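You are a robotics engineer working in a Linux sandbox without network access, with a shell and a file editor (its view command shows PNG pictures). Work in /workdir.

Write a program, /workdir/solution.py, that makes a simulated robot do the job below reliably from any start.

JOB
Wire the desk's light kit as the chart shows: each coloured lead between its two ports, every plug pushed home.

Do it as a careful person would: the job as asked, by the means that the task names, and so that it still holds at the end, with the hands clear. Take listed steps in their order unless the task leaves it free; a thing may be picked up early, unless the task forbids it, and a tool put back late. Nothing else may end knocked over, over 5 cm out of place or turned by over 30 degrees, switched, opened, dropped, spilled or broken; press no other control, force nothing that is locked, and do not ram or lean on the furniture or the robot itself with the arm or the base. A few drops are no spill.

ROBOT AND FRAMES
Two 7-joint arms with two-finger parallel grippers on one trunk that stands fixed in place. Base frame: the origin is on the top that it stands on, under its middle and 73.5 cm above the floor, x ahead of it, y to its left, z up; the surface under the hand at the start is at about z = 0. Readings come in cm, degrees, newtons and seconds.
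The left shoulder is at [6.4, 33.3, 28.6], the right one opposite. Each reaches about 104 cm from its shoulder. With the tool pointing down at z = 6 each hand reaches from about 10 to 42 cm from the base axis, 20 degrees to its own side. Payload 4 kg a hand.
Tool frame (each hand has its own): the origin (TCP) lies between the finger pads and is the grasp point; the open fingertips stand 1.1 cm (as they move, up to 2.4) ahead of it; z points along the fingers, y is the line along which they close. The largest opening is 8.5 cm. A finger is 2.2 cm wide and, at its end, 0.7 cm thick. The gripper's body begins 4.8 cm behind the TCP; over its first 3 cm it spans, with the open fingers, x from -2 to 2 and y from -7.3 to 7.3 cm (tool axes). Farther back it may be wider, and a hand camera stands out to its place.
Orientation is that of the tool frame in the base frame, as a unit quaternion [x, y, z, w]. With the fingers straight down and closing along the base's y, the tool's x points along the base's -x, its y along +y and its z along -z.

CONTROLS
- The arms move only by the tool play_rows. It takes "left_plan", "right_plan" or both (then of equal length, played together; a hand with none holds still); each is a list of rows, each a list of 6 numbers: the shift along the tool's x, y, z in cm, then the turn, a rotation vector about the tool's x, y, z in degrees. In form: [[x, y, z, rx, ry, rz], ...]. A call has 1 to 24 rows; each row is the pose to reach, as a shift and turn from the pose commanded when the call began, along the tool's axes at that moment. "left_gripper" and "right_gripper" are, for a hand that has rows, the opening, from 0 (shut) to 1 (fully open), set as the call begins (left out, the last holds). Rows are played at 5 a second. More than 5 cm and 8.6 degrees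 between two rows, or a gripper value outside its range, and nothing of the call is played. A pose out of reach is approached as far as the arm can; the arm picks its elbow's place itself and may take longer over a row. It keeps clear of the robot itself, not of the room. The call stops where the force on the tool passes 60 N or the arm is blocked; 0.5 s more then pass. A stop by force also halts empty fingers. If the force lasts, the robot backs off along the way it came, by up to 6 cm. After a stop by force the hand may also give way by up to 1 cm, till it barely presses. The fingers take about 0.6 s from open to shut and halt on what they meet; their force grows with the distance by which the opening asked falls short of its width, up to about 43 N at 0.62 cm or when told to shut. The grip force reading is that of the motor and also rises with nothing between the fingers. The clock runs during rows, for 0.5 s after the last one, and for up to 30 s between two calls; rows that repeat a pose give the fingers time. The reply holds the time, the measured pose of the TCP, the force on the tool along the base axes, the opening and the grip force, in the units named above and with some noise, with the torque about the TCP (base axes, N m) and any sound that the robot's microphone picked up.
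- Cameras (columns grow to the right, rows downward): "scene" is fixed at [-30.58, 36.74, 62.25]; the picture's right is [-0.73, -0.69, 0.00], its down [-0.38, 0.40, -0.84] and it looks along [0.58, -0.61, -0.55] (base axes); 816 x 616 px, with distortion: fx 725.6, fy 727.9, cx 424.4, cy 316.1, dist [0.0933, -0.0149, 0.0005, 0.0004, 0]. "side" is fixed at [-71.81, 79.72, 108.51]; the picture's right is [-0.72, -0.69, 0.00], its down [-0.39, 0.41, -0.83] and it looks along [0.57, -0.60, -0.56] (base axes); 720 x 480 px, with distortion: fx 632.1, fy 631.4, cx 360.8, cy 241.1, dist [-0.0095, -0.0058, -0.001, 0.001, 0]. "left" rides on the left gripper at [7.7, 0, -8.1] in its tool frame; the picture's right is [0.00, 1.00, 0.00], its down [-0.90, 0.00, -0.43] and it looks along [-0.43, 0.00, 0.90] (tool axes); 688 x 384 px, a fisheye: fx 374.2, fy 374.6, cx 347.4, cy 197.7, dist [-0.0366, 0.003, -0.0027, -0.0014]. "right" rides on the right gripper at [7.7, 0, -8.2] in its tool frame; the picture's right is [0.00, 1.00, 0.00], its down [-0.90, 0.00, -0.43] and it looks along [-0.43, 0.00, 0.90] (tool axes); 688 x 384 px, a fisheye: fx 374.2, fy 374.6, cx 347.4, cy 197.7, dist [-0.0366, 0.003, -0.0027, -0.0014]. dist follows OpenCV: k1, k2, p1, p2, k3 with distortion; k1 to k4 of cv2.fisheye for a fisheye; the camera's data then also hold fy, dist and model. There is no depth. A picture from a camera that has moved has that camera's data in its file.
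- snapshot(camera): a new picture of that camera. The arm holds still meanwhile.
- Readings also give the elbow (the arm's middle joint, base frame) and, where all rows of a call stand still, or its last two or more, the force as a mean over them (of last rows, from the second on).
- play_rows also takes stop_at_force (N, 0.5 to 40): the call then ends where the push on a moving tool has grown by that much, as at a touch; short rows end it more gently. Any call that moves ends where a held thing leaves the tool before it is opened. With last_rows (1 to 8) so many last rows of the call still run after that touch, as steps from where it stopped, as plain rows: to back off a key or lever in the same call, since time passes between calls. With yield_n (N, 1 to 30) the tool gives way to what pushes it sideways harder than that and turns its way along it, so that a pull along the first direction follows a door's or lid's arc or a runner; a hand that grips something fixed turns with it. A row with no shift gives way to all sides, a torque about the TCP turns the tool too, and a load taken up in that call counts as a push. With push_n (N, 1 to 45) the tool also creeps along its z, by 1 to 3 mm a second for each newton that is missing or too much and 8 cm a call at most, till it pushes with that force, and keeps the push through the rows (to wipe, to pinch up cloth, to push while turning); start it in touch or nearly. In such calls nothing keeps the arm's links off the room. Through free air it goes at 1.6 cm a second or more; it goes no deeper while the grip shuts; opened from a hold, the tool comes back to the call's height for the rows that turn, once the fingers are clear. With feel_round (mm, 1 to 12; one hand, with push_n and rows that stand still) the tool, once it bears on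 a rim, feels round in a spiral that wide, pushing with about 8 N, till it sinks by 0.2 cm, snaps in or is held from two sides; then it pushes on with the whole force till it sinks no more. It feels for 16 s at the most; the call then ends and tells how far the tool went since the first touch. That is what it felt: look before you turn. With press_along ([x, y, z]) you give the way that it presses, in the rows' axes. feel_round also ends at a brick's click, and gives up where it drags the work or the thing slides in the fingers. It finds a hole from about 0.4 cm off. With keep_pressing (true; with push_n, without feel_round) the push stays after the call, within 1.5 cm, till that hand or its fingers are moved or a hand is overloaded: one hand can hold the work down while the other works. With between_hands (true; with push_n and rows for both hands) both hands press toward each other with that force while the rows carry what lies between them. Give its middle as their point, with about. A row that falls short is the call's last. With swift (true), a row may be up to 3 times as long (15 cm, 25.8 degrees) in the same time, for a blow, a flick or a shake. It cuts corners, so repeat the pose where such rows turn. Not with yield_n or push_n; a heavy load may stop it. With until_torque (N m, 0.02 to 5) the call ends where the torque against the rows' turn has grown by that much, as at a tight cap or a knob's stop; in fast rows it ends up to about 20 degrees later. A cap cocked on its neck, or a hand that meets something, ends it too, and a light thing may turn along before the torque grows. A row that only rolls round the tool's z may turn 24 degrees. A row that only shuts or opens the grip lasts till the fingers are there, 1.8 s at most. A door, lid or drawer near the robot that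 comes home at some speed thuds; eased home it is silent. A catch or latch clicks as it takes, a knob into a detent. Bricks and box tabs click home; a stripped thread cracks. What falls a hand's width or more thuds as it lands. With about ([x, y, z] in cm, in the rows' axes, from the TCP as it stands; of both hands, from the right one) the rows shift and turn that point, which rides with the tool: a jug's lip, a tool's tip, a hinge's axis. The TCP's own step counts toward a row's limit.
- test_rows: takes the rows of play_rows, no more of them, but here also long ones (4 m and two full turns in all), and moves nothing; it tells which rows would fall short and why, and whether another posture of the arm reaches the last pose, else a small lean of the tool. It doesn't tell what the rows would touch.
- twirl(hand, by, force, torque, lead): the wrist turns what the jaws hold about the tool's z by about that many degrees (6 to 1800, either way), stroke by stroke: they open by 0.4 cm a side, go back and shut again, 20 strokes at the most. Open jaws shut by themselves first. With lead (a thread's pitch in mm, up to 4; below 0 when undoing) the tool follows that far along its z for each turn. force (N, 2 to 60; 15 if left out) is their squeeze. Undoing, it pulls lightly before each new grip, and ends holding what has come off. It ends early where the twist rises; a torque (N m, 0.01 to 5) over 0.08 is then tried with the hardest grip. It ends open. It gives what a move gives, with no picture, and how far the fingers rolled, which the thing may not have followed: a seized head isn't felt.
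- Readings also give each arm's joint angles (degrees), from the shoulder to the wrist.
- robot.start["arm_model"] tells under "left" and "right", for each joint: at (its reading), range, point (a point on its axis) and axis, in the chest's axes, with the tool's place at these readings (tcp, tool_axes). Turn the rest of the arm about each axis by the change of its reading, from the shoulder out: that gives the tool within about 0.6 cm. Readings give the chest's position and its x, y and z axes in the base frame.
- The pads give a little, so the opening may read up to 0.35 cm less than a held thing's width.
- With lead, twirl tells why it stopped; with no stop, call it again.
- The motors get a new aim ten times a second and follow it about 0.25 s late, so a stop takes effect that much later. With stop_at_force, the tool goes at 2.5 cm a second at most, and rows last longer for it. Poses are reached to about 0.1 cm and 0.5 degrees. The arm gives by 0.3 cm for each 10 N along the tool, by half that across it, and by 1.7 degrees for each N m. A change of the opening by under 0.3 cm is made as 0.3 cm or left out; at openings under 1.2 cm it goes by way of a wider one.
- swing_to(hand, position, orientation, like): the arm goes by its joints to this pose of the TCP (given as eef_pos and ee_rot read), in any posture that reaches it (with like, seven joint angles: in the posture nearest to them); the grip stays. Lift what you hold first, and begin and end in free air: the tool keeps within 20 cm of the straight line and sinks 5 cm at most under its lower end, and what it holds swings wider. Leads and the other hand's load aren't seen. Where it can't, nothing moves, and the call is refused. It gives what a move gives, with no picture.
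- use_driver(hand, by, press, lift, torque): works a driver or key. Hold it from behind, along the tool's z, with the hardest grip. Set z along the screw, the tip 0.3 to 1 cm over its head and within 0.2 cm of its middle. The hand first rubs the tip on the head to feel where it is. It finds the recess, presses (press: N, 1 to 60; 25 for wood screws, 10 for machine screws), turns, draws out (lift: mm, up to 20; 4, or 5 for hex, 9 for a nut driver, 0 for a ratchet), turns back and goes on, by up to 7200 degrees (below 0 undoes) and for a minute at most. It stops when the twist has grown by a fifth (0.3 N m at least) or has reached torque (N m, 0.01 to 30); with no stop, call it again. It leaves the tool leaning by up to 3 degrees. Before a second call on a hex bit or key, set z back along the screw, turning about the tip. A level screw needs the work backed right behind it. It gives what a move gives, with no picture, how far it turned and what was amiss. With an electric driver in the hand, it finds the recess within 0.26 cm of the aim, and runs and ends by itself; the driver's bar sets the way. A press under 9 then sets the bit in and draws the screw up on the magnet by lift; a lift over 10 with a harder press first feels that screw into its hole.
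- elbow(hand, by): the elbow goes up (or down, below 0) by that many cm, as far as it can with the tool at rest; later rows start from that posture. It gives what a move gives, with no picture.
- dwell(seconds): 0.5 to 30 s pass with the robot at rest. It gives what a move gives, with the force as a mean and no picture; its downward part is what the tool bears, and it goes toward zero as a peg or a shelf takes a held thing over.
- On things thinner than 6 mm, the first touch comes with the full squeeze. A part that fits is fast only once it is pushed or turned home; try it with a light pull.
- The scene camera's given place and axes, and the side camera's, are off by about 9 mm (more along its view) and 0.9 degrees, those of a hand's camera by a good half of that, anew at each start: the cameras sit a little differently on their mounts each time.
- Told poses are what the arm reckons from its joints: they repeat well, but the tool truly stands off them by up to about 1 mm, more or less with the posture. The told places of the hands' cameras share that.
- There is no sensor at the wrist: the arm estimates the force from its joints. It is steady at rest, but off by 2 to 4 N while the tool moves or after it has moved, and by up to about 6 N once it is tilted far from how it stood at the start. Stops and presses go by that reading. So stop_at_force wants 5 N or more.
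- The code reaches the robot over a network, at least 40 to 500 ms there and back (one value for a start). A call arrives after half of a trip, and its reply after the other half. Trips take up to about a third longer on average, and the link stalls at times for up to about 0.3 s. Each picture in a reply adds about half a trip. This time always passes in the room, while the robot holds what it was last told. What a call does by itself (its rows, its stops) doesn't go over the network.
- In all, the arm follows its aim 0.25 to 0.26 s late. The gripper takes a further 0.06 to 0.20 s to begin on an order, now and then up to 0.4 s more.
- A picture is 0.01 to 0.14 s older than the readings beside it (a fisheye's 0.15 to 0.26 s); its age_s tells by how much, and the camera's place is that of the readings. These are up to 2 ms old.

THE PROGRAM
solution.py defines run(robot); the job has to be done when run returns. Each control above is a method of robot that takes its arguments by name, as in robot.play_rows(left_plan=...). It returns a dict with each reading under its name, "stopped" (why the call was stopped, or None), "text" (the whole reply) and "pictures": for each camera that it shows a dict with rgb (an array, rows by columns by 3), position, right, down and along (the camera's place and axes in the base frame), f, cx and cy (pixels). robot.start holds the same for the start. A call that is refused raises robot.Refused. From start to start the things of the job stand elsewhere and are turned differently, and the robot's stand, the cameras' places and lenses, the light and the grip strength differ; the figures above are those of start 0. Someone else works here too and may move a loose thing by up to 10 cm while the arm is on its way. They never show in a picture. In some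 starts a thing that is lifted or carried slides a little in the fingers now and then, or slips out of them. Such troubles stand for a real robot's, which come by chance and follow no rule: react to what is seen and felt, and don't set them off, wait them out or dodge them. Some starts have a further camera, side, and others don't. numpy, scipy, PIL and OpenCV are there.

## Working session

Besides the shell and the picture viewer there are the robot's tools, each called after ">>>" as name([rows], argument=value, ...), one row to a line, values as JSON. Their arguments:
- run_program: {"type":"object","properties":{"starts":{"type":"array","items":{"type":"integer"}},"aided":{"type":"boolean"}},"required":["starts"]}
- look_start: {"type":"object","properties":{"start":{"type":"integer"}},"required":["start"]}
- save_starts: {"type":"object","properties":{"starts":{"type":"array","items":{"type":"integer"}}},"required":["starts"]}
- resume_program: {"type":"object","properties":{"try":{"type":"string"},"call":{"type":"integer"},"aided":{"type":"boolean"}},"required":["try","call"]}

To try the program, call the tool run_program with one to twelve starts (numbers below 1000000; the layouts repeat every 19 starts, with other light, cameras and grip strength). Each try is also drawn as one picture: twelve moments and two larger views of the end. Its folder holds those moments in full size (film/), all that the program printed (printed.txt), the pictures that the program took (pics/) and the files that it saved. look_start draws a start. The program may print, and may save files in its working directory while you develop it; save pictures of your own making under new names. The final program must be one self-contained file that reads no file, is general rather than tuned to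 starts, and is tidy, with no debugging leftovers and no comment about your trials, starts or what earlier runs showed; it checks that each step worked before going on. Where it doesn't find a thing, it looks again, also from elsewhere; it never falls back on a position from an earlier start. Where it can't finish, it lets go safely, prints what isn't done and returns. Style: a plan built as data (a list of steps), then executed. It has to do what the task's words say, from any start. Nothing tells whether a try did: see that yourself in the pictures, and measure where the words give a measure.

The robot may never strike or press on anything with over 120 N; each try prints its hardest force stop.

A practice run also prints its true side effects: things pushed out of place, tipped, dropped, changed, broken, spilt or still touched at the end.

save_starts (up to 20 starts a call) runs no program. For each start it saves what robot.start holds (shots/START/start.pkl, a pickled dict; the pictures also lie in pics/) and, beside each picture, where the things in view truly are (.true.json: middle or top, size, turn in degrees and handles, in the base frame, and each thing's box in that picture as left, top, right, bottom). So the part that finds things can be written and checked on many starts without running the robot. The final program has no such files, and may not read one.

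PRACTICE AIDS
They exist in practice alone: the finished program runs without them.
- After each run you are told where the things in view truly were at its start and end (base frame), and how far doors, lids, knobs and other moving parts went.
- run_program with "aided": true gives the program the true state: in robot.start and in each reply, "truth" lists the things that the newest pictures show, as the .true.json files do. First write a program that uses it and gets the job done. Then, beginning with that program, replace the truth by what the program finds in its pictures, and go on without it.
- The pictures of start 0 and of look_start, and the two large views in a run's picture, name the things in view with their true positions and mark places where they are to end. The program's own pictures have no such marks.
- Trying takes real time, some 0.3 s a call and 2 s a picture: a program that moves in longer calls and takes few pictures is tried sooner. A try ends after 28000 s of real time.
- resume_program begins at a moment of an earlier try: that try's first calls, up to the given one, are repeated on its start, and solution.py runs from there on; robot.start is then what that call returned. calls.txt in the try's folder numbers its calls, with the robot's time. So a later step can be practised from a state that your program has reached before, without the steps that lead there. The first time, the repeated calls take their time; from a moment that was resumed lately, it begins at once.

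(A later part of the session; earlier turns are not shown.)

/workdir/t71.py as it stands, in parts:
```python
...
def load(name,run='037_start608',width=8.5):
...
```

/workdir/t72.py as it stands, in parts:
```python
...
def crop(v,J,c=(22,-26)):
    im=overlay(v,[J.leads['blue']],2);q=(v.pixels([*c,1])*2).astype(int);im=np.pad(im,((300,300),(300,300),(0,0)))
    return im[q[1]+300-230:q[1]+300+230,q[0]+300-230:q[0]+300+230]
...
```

>>> run_program(starts=[648,649,650,651,653,655,657,659,661,662,663,703])

```text
start 648: the program ran to its end; ended at 553 s after 278 calls; force stops 0; side effects: none; picture: runs/046_start648/film.png
truly, at the start (base frame, cm): black lead middle [27.3, 5.8, 0.3]; black plug middle [29.4, 18.1, 0.6], turned -14.0 degrees; black plug middle [30.6, -6.2, 0.6], turned -160.0 degrees; red lead middle [11.0, -6.7, 0.4]; red plug middle [11.2, 5.8, 0.7], turned -5.0 degrees; red plug middle [16.3, -18.0, 0.7], turned -150.0 degrees; yellow lead middle [13.4, -20.1, 0.3]; yellow plug middle [18.4, -8.7, 0.7], turned -28.0 degrees; yellow plug middle [13.7, -32.6, 0.7], turned -174.0 degrees; blue lead middle [22.2, -24.7, 0.3]; blue plug middle [24.1, -12.3, 0.7], turned -13.0 degrees; blue plug middle [25.8, -36.6, 0.7], turned -159.0 degrees; amber bulb middle [41.5, -51.3, 4.7], turned -90.0 degrees; white bulb middle [33.5, -51.3, 4.7], turned -90.0 degrees; amber bulb middle [25.5, -51.3, 4.7], turned -90.0 degrees; bulb holder middle [29.5, -51.3, 1.3], turned -90.0 degrees
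truly, at the end (base frame, cm): black lead middle [23.9, 11.7, 3.0]; black plug middle [31.0, 16.0, 3.7], turned -90.0 degrees; black plug middle [31.0, 7.2, 3.7], turned -90.0 degrees; red lead middle [23.9, -2.6, 3.1]; red plug middle [31.0, 1.2, 3.7], turned -90.0 degrees; red plug middle [31.0, -6.5, 3.7], turned -90.0 degrees; yellow lead middle [24.1, -16.5, 3.1]; yellow plug middle [31.0, -11.0, 3.7], turned -90.0 degrees; yellow plug middle [31.0, -22.0, 3.7], turned -90.0 degrees; blue lead middle [24.4, -21.8, 2.9]; blue plug middle [31.0, -15.5, 3.7], turned -90.0 degrees; blue plug middle [31.0, -28.1, 3.7], turned -90.0 degrees; amber bulb middle [25.5, -51.3, 4.7], turned -90.0 degrees; white bulb middle [33.5, -51.3, 4.7], turned -90.0 degrees; white bulb middle [17.5, -51.3, 4.7], turned -90.0 degrees; amber bulb middle [41.5, -51.3, 4.7], turned -90.0 degrees
All four leads are wired as the chart shows, with every plug home.

start 649: the program ran to its end; ended at 569 s after 278 calls; force stops 0; side effects: none; picture: runs/046_start649/film.png
truly, at the start (base frame, cm): black lead middle [13.3, -5.2, 0.3]; black plug middle [14.6, 7.2, 0.6], turned -10.0 degrees; black plug middle [17.5, -16.9, 0.6], turned -156.0 degrees; red lead middle [18.7, 8.3, 0.3]; red plug middle [20.1, 20.7, 0.7], turned -11.0 degrees; red plug middle [22.6, -3.5, 0.7], turned -157.0 degrees; yellow lead middle [11.8, -18.1, 0.4]; yellow plug middle [15.9, -6.3, 0.7], turned -24.0 degrees; yellow plug middle [13.3, -30.5, 0.7], turned -169.0 degrees; blue lead middle [26.1, -25.0, 0.3]; blue plug middle [30.1, -13.2, 0.7], turned -23.0 degrees; blue plug middle [27.6, -37.4, 0.7], turned -169.0 degrees; amber bulb middle [41.5, -51.3, 4.7],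 turned -90.0 degrees; white bulb middle [33.5, -51.3, 4.7], turned -90.0 degrees; amber bulb middle [25.5, -51.3, 4.7], turned -90.0 degrees; bulb holder middle [29.5, -51.3, 1.3], turned -90.0 degrees
truly, at the end (base frame, cm): black lead middle [23.9, 11.6, 3.0]; black plug middle [31.0, 16.0, 3.7], turned -90.0 degrees; black plug middle [31.0, 7.2, 3.7], turned -90.0 degrees; red lead middle [23.9, -2.6, 2.9]; red plug middle [31.0, 1.2, 3.7], turned -90.0 degrees; red plug middle [31.0, -6.5, 3.7], turned -90.0 degrees; yellow lead middle [24.1, -16.3, 3.1]; yellow plug middle [31.0, -11.0, 3.7], turned -89.0 degrees; yellow plug middle [31.0, -22.0, 3.8], turned -89.0 degrees; blue lead middle [24.4, -21.9, 2.8]; blue plug middle [31.0, -15.5, 3.7], turned -89.0 degrees; blue plug middle [31.0, -28.1, 3.7], turned -90.0 degrees; amber bulb middle [25.5, -51.3, 4.7], turned -90.0 degrees; white bulb middle [33.5, -51.3, 4.7], turned -90.0 degrees; white bulb middle [17.5, -51.3, 4.7], turned -90.0 degrees; amber bulb middle [41.5, -51.3, 4.7], turned -90.0 degrees
All four leads are wired as the chart shows, with every plug home.

start 650: the program ran to its end; ended at 673 s after 280 calls; force stops 0; side effects: none; picture: runs/046_start650/film.png
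truly, at the start (base frame, cm): black lead middle [15.2, -5.8, 0.3]; black plug middle [23.5, 3.5, 0.6], turned -46.0 degrees; black plug middle [11.7, -17.8, 0.6], turned 168.0 degrees; red lead middle [9.0, -6.1, 0.3]; red plug middle [16.2, 4.1, 0.7], turned -40.0 degrees; red plug middle [6.9, -18.4, 0.7], turned 175.0 degrees; yellow lead middle [16.4, -16.0, 0.3]; yellow plug middle [19.4, -3.9, 0.7], turned -19.0 degrees; yellow plug middle [18.8, -28.3, 0.7], turned -164.0 degrees; blue lead middle [20.8, -25.5, 0.3]; blue plug middle [26.4, -14.7, 0.7], turned -33.0 degrees; blue plug middle [19.6, -38.1, 0.7], turned -179.0 degrees; amber bulb middle [41.5, -51.3, 4.7], turned -90.0 degrees; white bulb middle [33.5, -51.3, 4.7], turned -90.0 degrees; end cap middle [42.5, -57.8, 1.4], turned -90.0 degrees; amber bulb middle [25.5, -51.3, 4.7], turned -90.0 degrees
truly, at the end (base frame, cm): black lead middle [23.9, 11.9, 2.8]; black plug middle [31.0, 16.0, 3.7], turned -90.0 degrees; black plug middle [31.0, 7.2, 3.7], turned -90.0 degrees; red lead middle [23.9, -2.6, 3.0]; red plug middle [31.0, 1.2, 3.7], turned -90.0 degrees; red plug middle [31.0, -6.5, 3.7], turned -90.0 degrees; yellow lead middle [24.1, -16.5, 3.1]; yellow plug middle [31.0, -11.0, 3.7], turned -90.0 degrees; yellow plug middle [31.0, -22.0, 3.7], turned -90.0 degrees; blue lead middle [24.5, -21.1, 2.9]; blue plug middle [31.0, -15.5, 3.7], turned -90.0 degrees; blue plug middle [31.0, -28.1, 3.7], turned -90.0 degrees; amber bulb middle [25.5, -51.3, 4.7], turned -90.0 degrees; white bulb middle [33.5, -51.3, 4.7], turned -90.0 degrees; white bulb middle [17.5, -51.3, 4.7], turned -90.0 degrees; amber bulb middle [41.5, -51.3, 4.7], turned -90.0 degrees
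All four leads are wired as the chart shows, with every plug home.

start 651: the program ran to its end; ended at 611 s after 294 calls; force stops 0; side effects: none; picture: runs/046_start651/film.png
truly, at the start (base frame, cm): black lead middle [27.0, 7.1, 0.3]; black plug middle [30.0, 19.1, 0.6], turned -19.0 degrees; black plug middle [29.4, -5.2, 0.6], turned -164.0 degrees; red lead middle [12.8, -0.8, 0.3]; red plug middle [20.2, 9.3, 0.7], turned -41.0 degrees; red plug middle [10.4, -13.0, 0.7], turned 174.0 degrees; yellow lead middle [21.3, -19.4, 0.5]; yellow plug middle [19.2, -7.2, 0.7], turned 4.0 degrees; yellow plug middle [29.1, -29.1, 0.7], turned -135.0 degrees; blue lead middle [19.6, -22.7, 0.3]; blue plug middle [26.9, -12.5, 0.7], turned -38.0 degrees; blue plug middle [17.2, -35.0, 0.7], turned 175.0 degrees; amber bulb middle [41.5, -51.3, 4.7], turned -90.0 degrees; white bulb middle [33.5, -51.3, 4.7], turned -90.0 degrees; end cap middle [42.5, -57.8, 1.4], turned -90.0 degrees; amber bulb middle [25.5, -51.3, 4.7], turned -90.0 degrees
truly, at the end (base frame, cm): black lead middle [23.9, 11.6, 3.0]; black plug middle [31.0, 16.0, 3.7], turned -90.0 degrees; black plug middle [31.0, 7.2, 3.7], turned -90.0 degrees; red lead middle [23.9, -2.6, 2.9]; red plug middle [31.0, 1.2, 3.7], turned -90.0 degrees; red plug middle [31.0, -6.5, 3.7], turned -90.0 degrees; yellow lead middle [24.1, -16.5, 3.0]; yellow plug middle [31.0, -11.0, 3.7], turned -90.0 degrees; yellow plug middle [31.0, -22.0, 3.7], turned -90.0 degrees; blue lead middle [24.4, -21.8, 2.8]; blue plug middle [31.0, -15.5, 3.7], turned -90.0 degrees; blue plug middle [31.0, -28.1, 3.7], turned -90.0 degrees; amber bulb middle [25.5, -51.3, 4.7], turned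 -90.0 degrees; white bulb middle [33.5, -51.3, 4.7], turned -90.0 degrees; white bulb middle [17.5, -51.3, 4.7], turned -90.0 degrees; amber bulb middle [41.5, -51.3, 4.7], turned -90.0 degrees
All four leads are wired as the chart shows, with every plug home.

start 653: the program ran to its end; ended at 679 s after 322 calls; force stops 0; side effects: none; picture: runs/046_start653/film.png
truly, at the start (base frame, cm): black lead middle [26.3, 7.2, 0.3]; black plug middle [29.4, 19.3, 0.6], turned -19.0 degrees; black plug middle [28.8, -5.1, 0.6], turned -164.0 degrees; red lead middle [12.0, 0.1, 0.3]; red plug middle [19.6, 10.0, 0.7], turned -42.0 degrees; red plug middle [9.4, -12.2, 0.7], turned 172.0 degrees; yellow lead middle [14.4, -17.2, 0.3]; yellow plug middle [17.9, -5.2, 0.7], turned -21.0 degrees; yellow plug middle [16.3, -29.5, 0.7], turned -167.0 degrees; blue lead middle [25.2, -25.0, 0.3]; blue plug middle [25.5, -12.6, 0.7], turned -6.0 degrees; blue plug middle [30.3, -36.5, 0.7], turned -152.0 degrees; amber bulb middle [41.5, -51.3, 4.7], turned -90.0 degrees; white bulb middle [33.5, -51.3, 4.7], turned -90.0 degrees; amber bulb middle [25.5, -51.3, 4.7], turned -90.0 degrees; end cap middle [42.5, -57.8, 1.4], turned -90.0 degrees
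truly, at the end (base frame, cm): black lead middle [23.9, 11.6, 2.9]; black plug middle [31.0, 16.0, 3.7], turned -90.0 degrees; black plug middle [31.0, 7.2, 3.7], turned -90.0 degrees; red lead middle [23.9, -2.6, 2.9]; red plug middle [31.0, 1.2, 3.7], turned -90.0 degrees; red plug middle [31.0, -6.5, 3.7], turned -90.0 degrees; yellow lead middle [24.1, -16.5, 3.1]; yellow plug middle [31.0, -11.0, 3.7], turned -90.0 degrees; yellow plug middle [31.0, -22.0, 3.7], turned -90.0 degrees; blue lead middle [24.4, -21.8, 2.9]; blue plug middle [31.0, -15.5, 3.7], turned -90.0 degrees; blue plug middle [31.0, -28.1, 3.7], turned -90.0 degrees; amber bulb middle [25.5, -51.3, 4.7], turned -90.0 degrees; white bulb middle [33.5, -51.3, 4.7], turned -90.0 degrees; white bulb middle [17.5, -51.3, 4.7], turned -90.0 degrees; amber bulb middle [41.5, -51.3, 4.7], turned -90.0 degrees
All four leads are wired as the chart shows, with every plug home.

start 655: the program ran to its end; ended at 586 s after 298 calls; force stops 0; side effects: none; picture: runs/046_start655/film.png
truly, at the start (base frame, cm): black lead middle [26.5, 5.6, 0.3]; black plug middle [28.5, 17.9, 0.6], turned -14.0 degrees; black plug middle [30.0, -6.4, 0.6], turned -159.0 degrees; red lead middle [12.4, -1.4, 0.3]; red plug middle [13.6, 11.0, 0.7], turned -10.0 degrees; red plug middle [16.5, -13.2, 0.7], turned -157.0 degrees; yellow lead middle [12.5, -16.1, 0.4]; yellow plug middle [14.8, -3.9, 0.7], turned -16.0 degrees; yellow plug middle [15.9, -28.1, 0.7], turned -160.0 degrees; blue lead middle [26.0, -25.0, 0.3]; blue plug middle [29.4, -13.0, 0.7], turned -20.0 degrees; blue plug middle [28.1, -37.3, 0.7], turned -166.0 degrees; amber bulb middle [41.5, -51.3, 4.7],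 turned -90.0 degrees; white bulb middle [33.5, -51.3, 4.7], turned -90.0 degrees; amber bulb middle [25.5, -51.3, 4.7], turned -90.0 degrees; end cap middle [42.5, -57.8, 1.4], turned -90.0 degrees
truly, at the end (base frame, cm): black lead middle [23.9, 11.6, 3.0]; black plug middle [31.0, 16.0, 3.7], turned -90.0 degrees; black plug middle [31.0, 7.2, 3.7], turned -90.0 degrees; red lead middle [23.9, -2.6, 2.9]; red plug middle [31.0, 1.2, 3.7], turned -90.0 degrees; red plug middle [31.0, -6.5, 3.7], turned -90.0 degrees; yellow lead middle [24.1, -16.5, 3.1]; yellow plug middle [31.0, -11.0, 3.7], turned -90.0 degrees; yellow plug middle [31.0, -22.0, 3.7], turned -90.0 degrees; blue lead middle [24.4, -21.8, 2.9]; blue plug middle [31.0, -15.5, 3.7], turned -90.0 degrees; blue plug middle [31.0, -28.1, 3.7], turned -90.0 degrees; amber bulb middle [25.5, -51.3, 4.7], turned -90.0 degrees; white bulb middle [33.5, -51.3, 4.7], turned -90.0 degrees; white bulb middle [17.5, -51.3, 4.7], turned -90.0 degrees; amber bulb middle [41.5, -51.3, 4.7], turned -90.0 degrees
All four leads are wired as the chart shows, with every plug home.

start 657: the program ran to its end; ended at 637 s after 301 calls; force stops 0; side effects: none; picture: runs/046_start657/film.png
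truly, at the start (base frame, cm): black lead middle [26.9, -3.0, 0.3]; black plug middle [30.6, 8.9, 0.6], turned -21.0 degrees; black plug middle [28.8, -15.3, 0.6], turned -167.0 degrees; red lead middle [17.5, -3.7, 0.3]; red plug middle [19.8, 8.6, 0.7], turned -15.0 degrees; red plug middle [20.7, -15.8, 0.7], turned -161.0 degrees; yellow lead middle [17.2, -35.7, 0.3]; yellow plug middle [21.8, -24.2, 0.7], turned -24.0 degrees; yellow plug middle [17.9, -48.1, 0.7], turned -171.0 degrees; blue lead middle [18.1, -29.3, 0.5]; blue plug middle [13.9, -17.5, 0.7], turned 14.0 degrees; blue plug middle [26.9, -38.3, 0.7], turned -133.0 degrees; amber bulb middle [41.5, -61.3, 4.7], turned -90.0 degrees; white bulb middle [33.5, -61.3, 4.7], turned -90.0 degrees; end cap middle [42.5, -67.8, 1.4], turned -90.0 degrees; amber bulb middle [25.5, -61.3, 4.7], turned -90.0 degrees
truly, at the end (base frame, cm): black lead middle [23.9, 1.6, 2.7]; black plug middle [31.0, 6.0, 3.6], turned -90.0 degrees; black plug middle [31.0, -2.8, 3.7], turned -90.0 degrees; red lead middle [23.9, -12.6, 3.0]; red plug middle [31.0, -8.8, 3.7], turned -90.0 degrees; red plug middle [31.0, -16.5, 3.7], turned -90.0 degrees; yellow lead middle [24.1, -26.5, 3.1]; yellow plug middle [31.0, -21.0, 3.7], turned -90.0 degrees; yellow plug middle [31.0, -32.0, 3.7], turned -90.0 degrees; blue lead middle [24.4, -31.9, 2.9]; blue plug middle [31.0, -25.5, 3.7], turned -89.0 degrees; blue plug middle [31.0, -38.1, 3.7], turned -90.0 degrees; amber bulb middle [25.5, -61.3, 4.7], turned -90.0 degrees; white bulb middle [33.5, -61.3, 4.7], turned -90.0 degrees; white bulb middle [17.5, -61.3, 4.7], turned -90.0 degrees; amber bulb middle [41.5, -61.3, 4.7], turned -90.0 degrees
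All four leads are wired as the chart shows, with every plug home.

start 659: the program ran to its end; ended at 528 s after 268 calls; force stops 0; side effects: none; picture: runs/046_start659/film.png
truly, at the start (base frame, cm): black lead middle [15.0, -2.2, 1.0]; black plug middle [17.3, 10.0, 0.6], turned -16.0 degrees; black plug middle [18.0, -14.3, 0.6], turned -161.0 degrees; red lead middle [18.3, 5.1, 0.3]; red plug middle [20.4, 17.7, 0.7], turned -15.0 degrees; red plug middle [21.2, -6.7, 0.7], turned -161.0 degrees; yellow lead middle [14.8, -17.8, 0.3]; yellow plug middle [14.9, -5.3, 0.7], turned -5.0 degrees; yellow plug middle [20.1, -29.2, 0.7], turned -151.0 degrees; blue lead middle [25.4, -22.5, 0.3]; blue plug middle [30.1, -10.9, 0.7], turned -27.0 degrees; blue plug middle [26.1, -35.0, 0.7], turned -172.0 degrees; amber bulb middle [41.5, -51.3, 4.7], turned -90.0 degrees; white bulb middle [33.5, -51.3, 4.7], turned -90.0 degrees; amber bulb middle [25.5, -51.3, 4.7], turned -90.0 degrees; end cap middle [42.5, -57.8, 1.4], turned -90.0 degrees
truly, at the end (base frame, cm): black lead middle [23.9, 11.7, 3.7]; black plug middle [31.0, 16.0, 3.7], turned -90.0 degrees; black plug middle [31.0, 7.2, 3.7], turned -90.0 degrees; red lead middle [24.0, -3.4, 3.0]; red plug middle [31.0, 1.2, 3.7], turned -90.0 degrees; red plug middle [31.0, -6.5, 3.7], turned -90.0 degrees; yellow lead middle [24.1, -16.5, 3.0]; yellow plug middle [31.0, -11.0, 3.7], turned -90.0 degrees; yellow plug middle [31.0, -22.0, 3.7], turned -90.0 degrees; blue lead middle [24.4, -21.9, 2.9]; blue plug middle [31.0, -15.5, 3.7], turned -90.0 degrees; blue plug middle [31.0, -28.1, 3.7], turned -90.0 degrees; amber bulb middle [25.5, -51.3, 4.7], turned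 -90.0 degrees; white bulb middle [33.5, -51.3, 4.7], turned -90.0 degrees; white bulb middle [17.5, -51.3, 4.7], turned -90.0 degrees; amber bulb middle [41.5, -51.3, 4.7], turned -90.0 degrees
All four leads are wired as the chart shows, with every plug home.

start 661: the program ran to its end; ended at 647 s after 331 calls; force stops 0; side effects: none; picture: runs/046_start661/film.png
truly, at the start (base frame, cm): black lead middle [21.9, -3.8, 0.3]; black plug middle [25.0, 8.3, 0.6], turned -19.0 degrees; black plug middle [24.3, -16.0, 0.6], turned -164.0 degrees; red lead middle [8.2, -7.5, 0.3]; red plug middle [7.9, 5.0, 0.7], turned -3.0 degrees; red plug middle [13.9, -18.7, 0.7], turned -149.0 degrees; yellow lead middle [16.1, -35.8, 0.3]; yellow plug middle [18.9, -23.6, 0.7], turned -17.0 degrees; yellow plug middle [18.9, -48.0, 0.7], turned -163.0 degrees; blue lead middle [22.5, -36.9, 0.3]; blue plug middle [24.8, -24.6, 0.7], turned -15.0 degrees; blue plug middle [25.7, -49.0, 0.7], turned -161.0 degrees; amber bulb middle [36.5, -61.3, 4.7], turned -90.0 degrees; white bulb middle [28.5, -61.3, 4.7], turned -90.0 degrees; amber bulb middle [20.5, -61.3, 4.7], turned -90.0 degrees; end cap middle [37.5, -67.8, 1.4], turned -90.0 degrees
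truly, at the end (base frame, cm): black lead middle [18.9, 1.6, 3.0]; black plug middle [26.0, 6.0, 3.7], turned -90.0 degrees; black plug middle [26.0, -2.8, 3.7], turned -90.0 degrees; red lead middle [18.9, -12.9, 2.9]; red plug middle [26.0, -8.8, 3.7], turned -90.0 degrees; red plug middle [26.0, -16.5, 3.7], turned -90.0 degrees; yellow lead middle [19.1, -26.8, 3.0]; yellow plug middle [26.0, -21.0, 3.7], turned -90.0 degrees; yellow plug middle [26.0, -32.0, 3.7], turned -90.0 degrees; blue lead middle [19.4, -31.8, 2.7]; blue plug middle [26.0, -25.5, 3.7], turned -90.0 degrees; blue plug middle [26.0, -38.1, 3.7], turned -90.0 degrees; white bulb middle [28.5, -61.3, 4.7], turned -90.0 degrees; amber bulb middle [20.5, -61.3, 4.7], turned -90.0 degrees; amber bulb middle [36.5, -61.3, 4.7], turned -90.0 degrees; white bulb middle [12.5, -61.3, 4.7], turned -90.0 degrees
All four leads are wired as the chart shows, with every plug home.

start 662: the program ran to its end; ended at 570 s after 277 calls; force stops 0; side effects: none; picture: runs/046_start662/film.png
truly, at the start (base frame, cm): black lead middle [14.4, 2.3, 0.3]; black plug middle [15.3, 14.7, 0.6], turned -9.0 degrees; black plug middle [18.9, -9.4, 0.6], turned -156.0 degrees; red lead middle [10.7, -3.3, 0.5]; red plug middle [18.2, 6.6, 0.7], turned -43.0 degrees; red plug middle [8.4, -15.5, 0.7], turned 173.0 degrees; yellow lead middle [13.1, -22.4, 0.3]; yellow plug middle [12.9, -9.9, 0.7], turned -3.0 degrees; yellow plug middle [18.7, -33.6, 0.7], turned -149.0 degrees; blue lead middle [24.7, -25.3, 0.3]; blue plug middle [25.5, -12.8, 0.7], turned -8.0 degrees; blue plug middle [29.4, -36.9, 0.7], turned -154.0 degrees; amber bulb middle [41.5, -51.3, 4.7], turned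 -90.0 degrees; white bulb middle [33.5, -51.3, 4.7], turned -90.0 degrees; end cap middle [42.5, -57.8, 1.4], turned -90.0 degrees; amber bulb middle [25.5, -51.3, 4.7], turned -90.0 degrees
truly, at the end (base frame, cm): black lead middle [23.9, 11.6, 3.0]; black plug middle [31.0, 16.0, 3.7], turned -90.0 degrees; black plug middle [31.0, 7.2, 3.7], turned -90.0 degrees; red lead middle [24.0, -2.7, 3.2]; red plug middle [31.0, 1.2, 3.7], turned -89.0 degrees; red plug middle [31.0, -6.5, 3.7], turned -90.0 degrees; yellow lead middle [24.1, -16.5, 3.1]; yellow plug middle [31.0, -11.0, 3.7], turned -90.0 degrees; yellow plug middle [31.0, -22.0, 3.7], turned -90.0 degrees; blue lead middle [24.4, -21.8, 2.9]; blue plug middle [31.0, -15.5, 3.7], turned -90.0 degrees; blue plug middle [31.0, -28.1, 3.7], turned -90.0 degrees; amber bulb middle [25.5, -51.3, 4.7], turned -90.0 degrees; white bulb middle [33.5, -51.3, 4.7], turned -90.0 degrees; white bulb middle [17.5, -51.3, 4.7], turned -90.0 degrees; amber bulb middle [41.5, -51.3, 4.7], turned -90.0 degrees
All four leads are wired as the chart shows, with every plug home.

start 663: the program ran to its end; ended at 579 s after 293 calls; force stops 0; side effects: none; picture: runs/046_start663/film.png
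truly, at the start (base frame, cm): black lead middle [26.3, 5.9, 0.3]; black plug middle [29.4, 18.0, 0.6], turned -16.0 degrees; black plug middle [29.0, -6.1, 0.6], turned -158.0 degrees; red lead middle [23.6, 10.8, 0.5]; red plug middle [22.0, 23.1, 0.7], turned 3.0 degrees; red plug middle [30.6, 0.4, 0.7], turned -142.0 degrees; yellow lead middle [13.1, -16.3, 0.3]; yellow plug middle [17.3, -4.6, 0.7], turned -24.0 degrees; yellow plug middle [14.4, -28.8, 0.7], turned -170.0 degrees; blue lead middle [23.4, -26.8, 0.3]; blue plug middle [26.4, -14.7, 0.7], turned -18.0 degrees; blue plug middle [25.9, -39.1, 0.7], turned -164.0 degrees; amber bulb middle [41.5, -51.3, 4.7], turned -90.0 degrees; white bulb middle [33.5, -51.3, 4.7], turned -90.0 degrees; end cap middle [42.5, -57.8, 1.4], turned -90.0 degrees; amber bulb middle [25.5, -51.3, 4.7], turned -90.0 degrees
truly, at the end (base frame, cm): black lead middle [24.0, 11.5, 2.4]; black plug middle [31.0, 16.0, 3.7], turned -90.0 degrees; black plug middle [31.0, 7.2, 3.6], turned -90.0 degrees; red lead middle [23.9, -2.4, 2.8]; red plug middle [31.0, 1.2, 3.7], turned -90.0 degrees; red plug middle [31.0, -6.5, 3.7], turned -90.0 degrees; yellow lead middle [24.1, -16.5, 3.1]; yellow plug middle [31.0, -11.0, 3.7], turned -90.0 degrees; yellow plug middle [31.0, -22.0, 3.7], turned -90.0 degrees; blue lead middle [24.4, -21.8, 2.9]; blue plug middle [31.0, -15.5, 3.7], turned -90.0 degrees; blue plug middle [31.0, -28.1, 3.7], turned -90.0 degrees; amber bulb middle [25.5, -51.3, 4.7], turned -90.0 degrees; white bulb middle [33.5, -51.3, 4.7], turned -90.0 degrees; white bulb middle [17.5, -51.3, 4.7], turned -90.0 degrees; amber bulb middle [41.5, -51.3, 4.7], turned -90.0 degrees
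All four leads are wired as the chart shows, with every plug home.

start 703: the program ran to its end; ended at 580 s after 277 calls; force stops 0; side effects: none; picture: runs/046_start703/film.png
truly, at the start (base frame, cm): black lead middle [15.4, -0.6, 0.3]; black plug middle [17.2, 11.8, 0.6], turned -13.0 degrees; black plug middle [19.2, -12.5, 0.6], turned -158.0 degrees; red lead middle [21.1, 1.2, 0.3]; red plug middle [23.9, 13.4, 0.7], turned -17.0 degrees; red plug middle [23.9, -11.0, 0.7], turned -163.0 degrees; yellow lead middle [18.2, -31.8, 0.3]; yellow plug middle [20.0, -19.5, 0.7], turned -12.0 degrees; yellow plug middle [22.0, -43.8, 0.7], turned -158.0 degrees; blue lead middle [26.5, -16.4, 0.3]; blue plug middle [29.9, -4.3, 0.7], turned -20.0 degrees; blue plug middle [28.7, -28.7, 0.7], turned -166.0 degrees; amber bulb middle [41.5, -56.3, 4.7], turned -90.0 degrees; white bulb middle [33.5, -56.3, 4.7], turned -90.0 degrees; amber bulb middle [25.5, -56.3, 4.7], turned -90.0 degrees; end cap middle [42.5, -62.8, 1.4], turned -90.0 degrees
truly, at the end (base frame, cm): black lead middle [23.9, 6.7, 2.8]; black plug middle [31.0, 11.0, 3.7], turned -90.0 degrees; black plug middle [31.0, 2.2, 3.6], turned -90.0 degrees; red lead middle [23.9, -7.6, 3.0]; red plug middle [31.0, -3.8, 3.7], turned -90.0 degrees; red plug middle [31.0, -11.5, 3.7], turned -90.0 degrees; yellow lead middle [24.1, -21.5, 3.1]; yellow plug middle [31.0, -16.0, 3.7], turned -90.0 degrees; yellow plug middle [31.0, -27.0, 3.7], turned -90.0 degrees; blue lead middle [24.4, -26.8, 2.9]; blue plug middle [31.0, -20.5, 3.8], turned -89.0 degrees; blue plug middle [31.0, -33.1, 3.7], turned -90.0 degrees; amber bulb middle [25.5, -56.3, 4.7],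 turned -90.0 degrees; white bulb middle [33.5, -56.3, 4.7], turned -90.0 degrees; white bulb middle [17.5, -56.3, 4.7], turned -90.0 degrees; amber bulb middle [41.5, -56.3, 4.7], turned -90.0 degrees
All four leads are wired as the chart shows, with every plug home.
```

```bash
cd /workdir; cmp solution.py runs/046_start703/solution.py && echo same; python - <<'E'
from PIL import Image, ImageDraw
import glob,os
ds=sorted(glob.glob('runs/046_start*'))
W,H=660,250
im=Image.new('RGB',(W*3,H*4))
for k,d in enumerate(ds):
    fs=sorted(glob.glob(d+'/pics/*.png'))[-2:]
    best=None
    import json
    f=max(fs,key=lambda f: json.load(open(f[:-4]+'.json'))['position'][1])
    p=Image.open(f).convert('RGB'); w,h=p.size
    p=p.crop((int(w*.2),0,w,int(w*.8*H/W))).resize((W,H),Image.LANCZOS)
    ImageDraw.Draw(p).text((5,H-15),d,fill=(255,0,255))
    im.paste(p,(W*(k%3),H*(k//3)))
im.save('v/ends046.png')
E
```

```text
same
```

View /workdir/v/ends046.png

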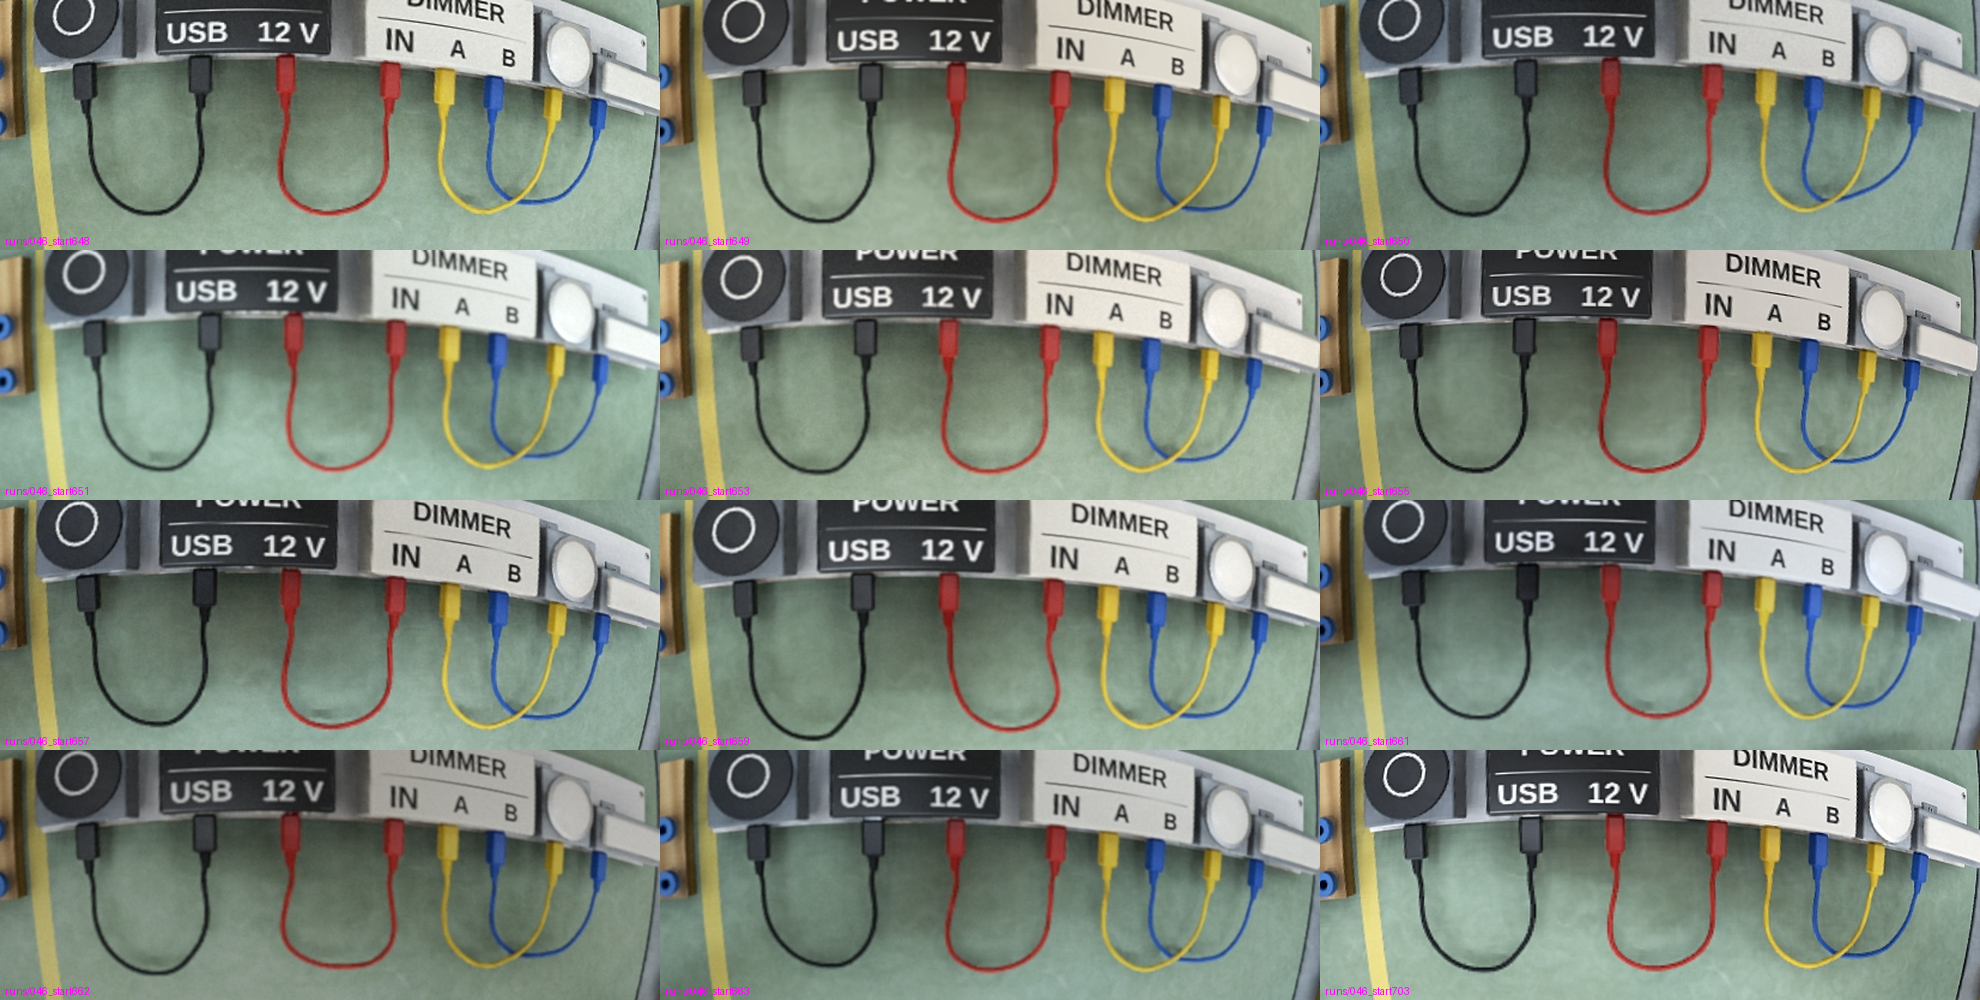

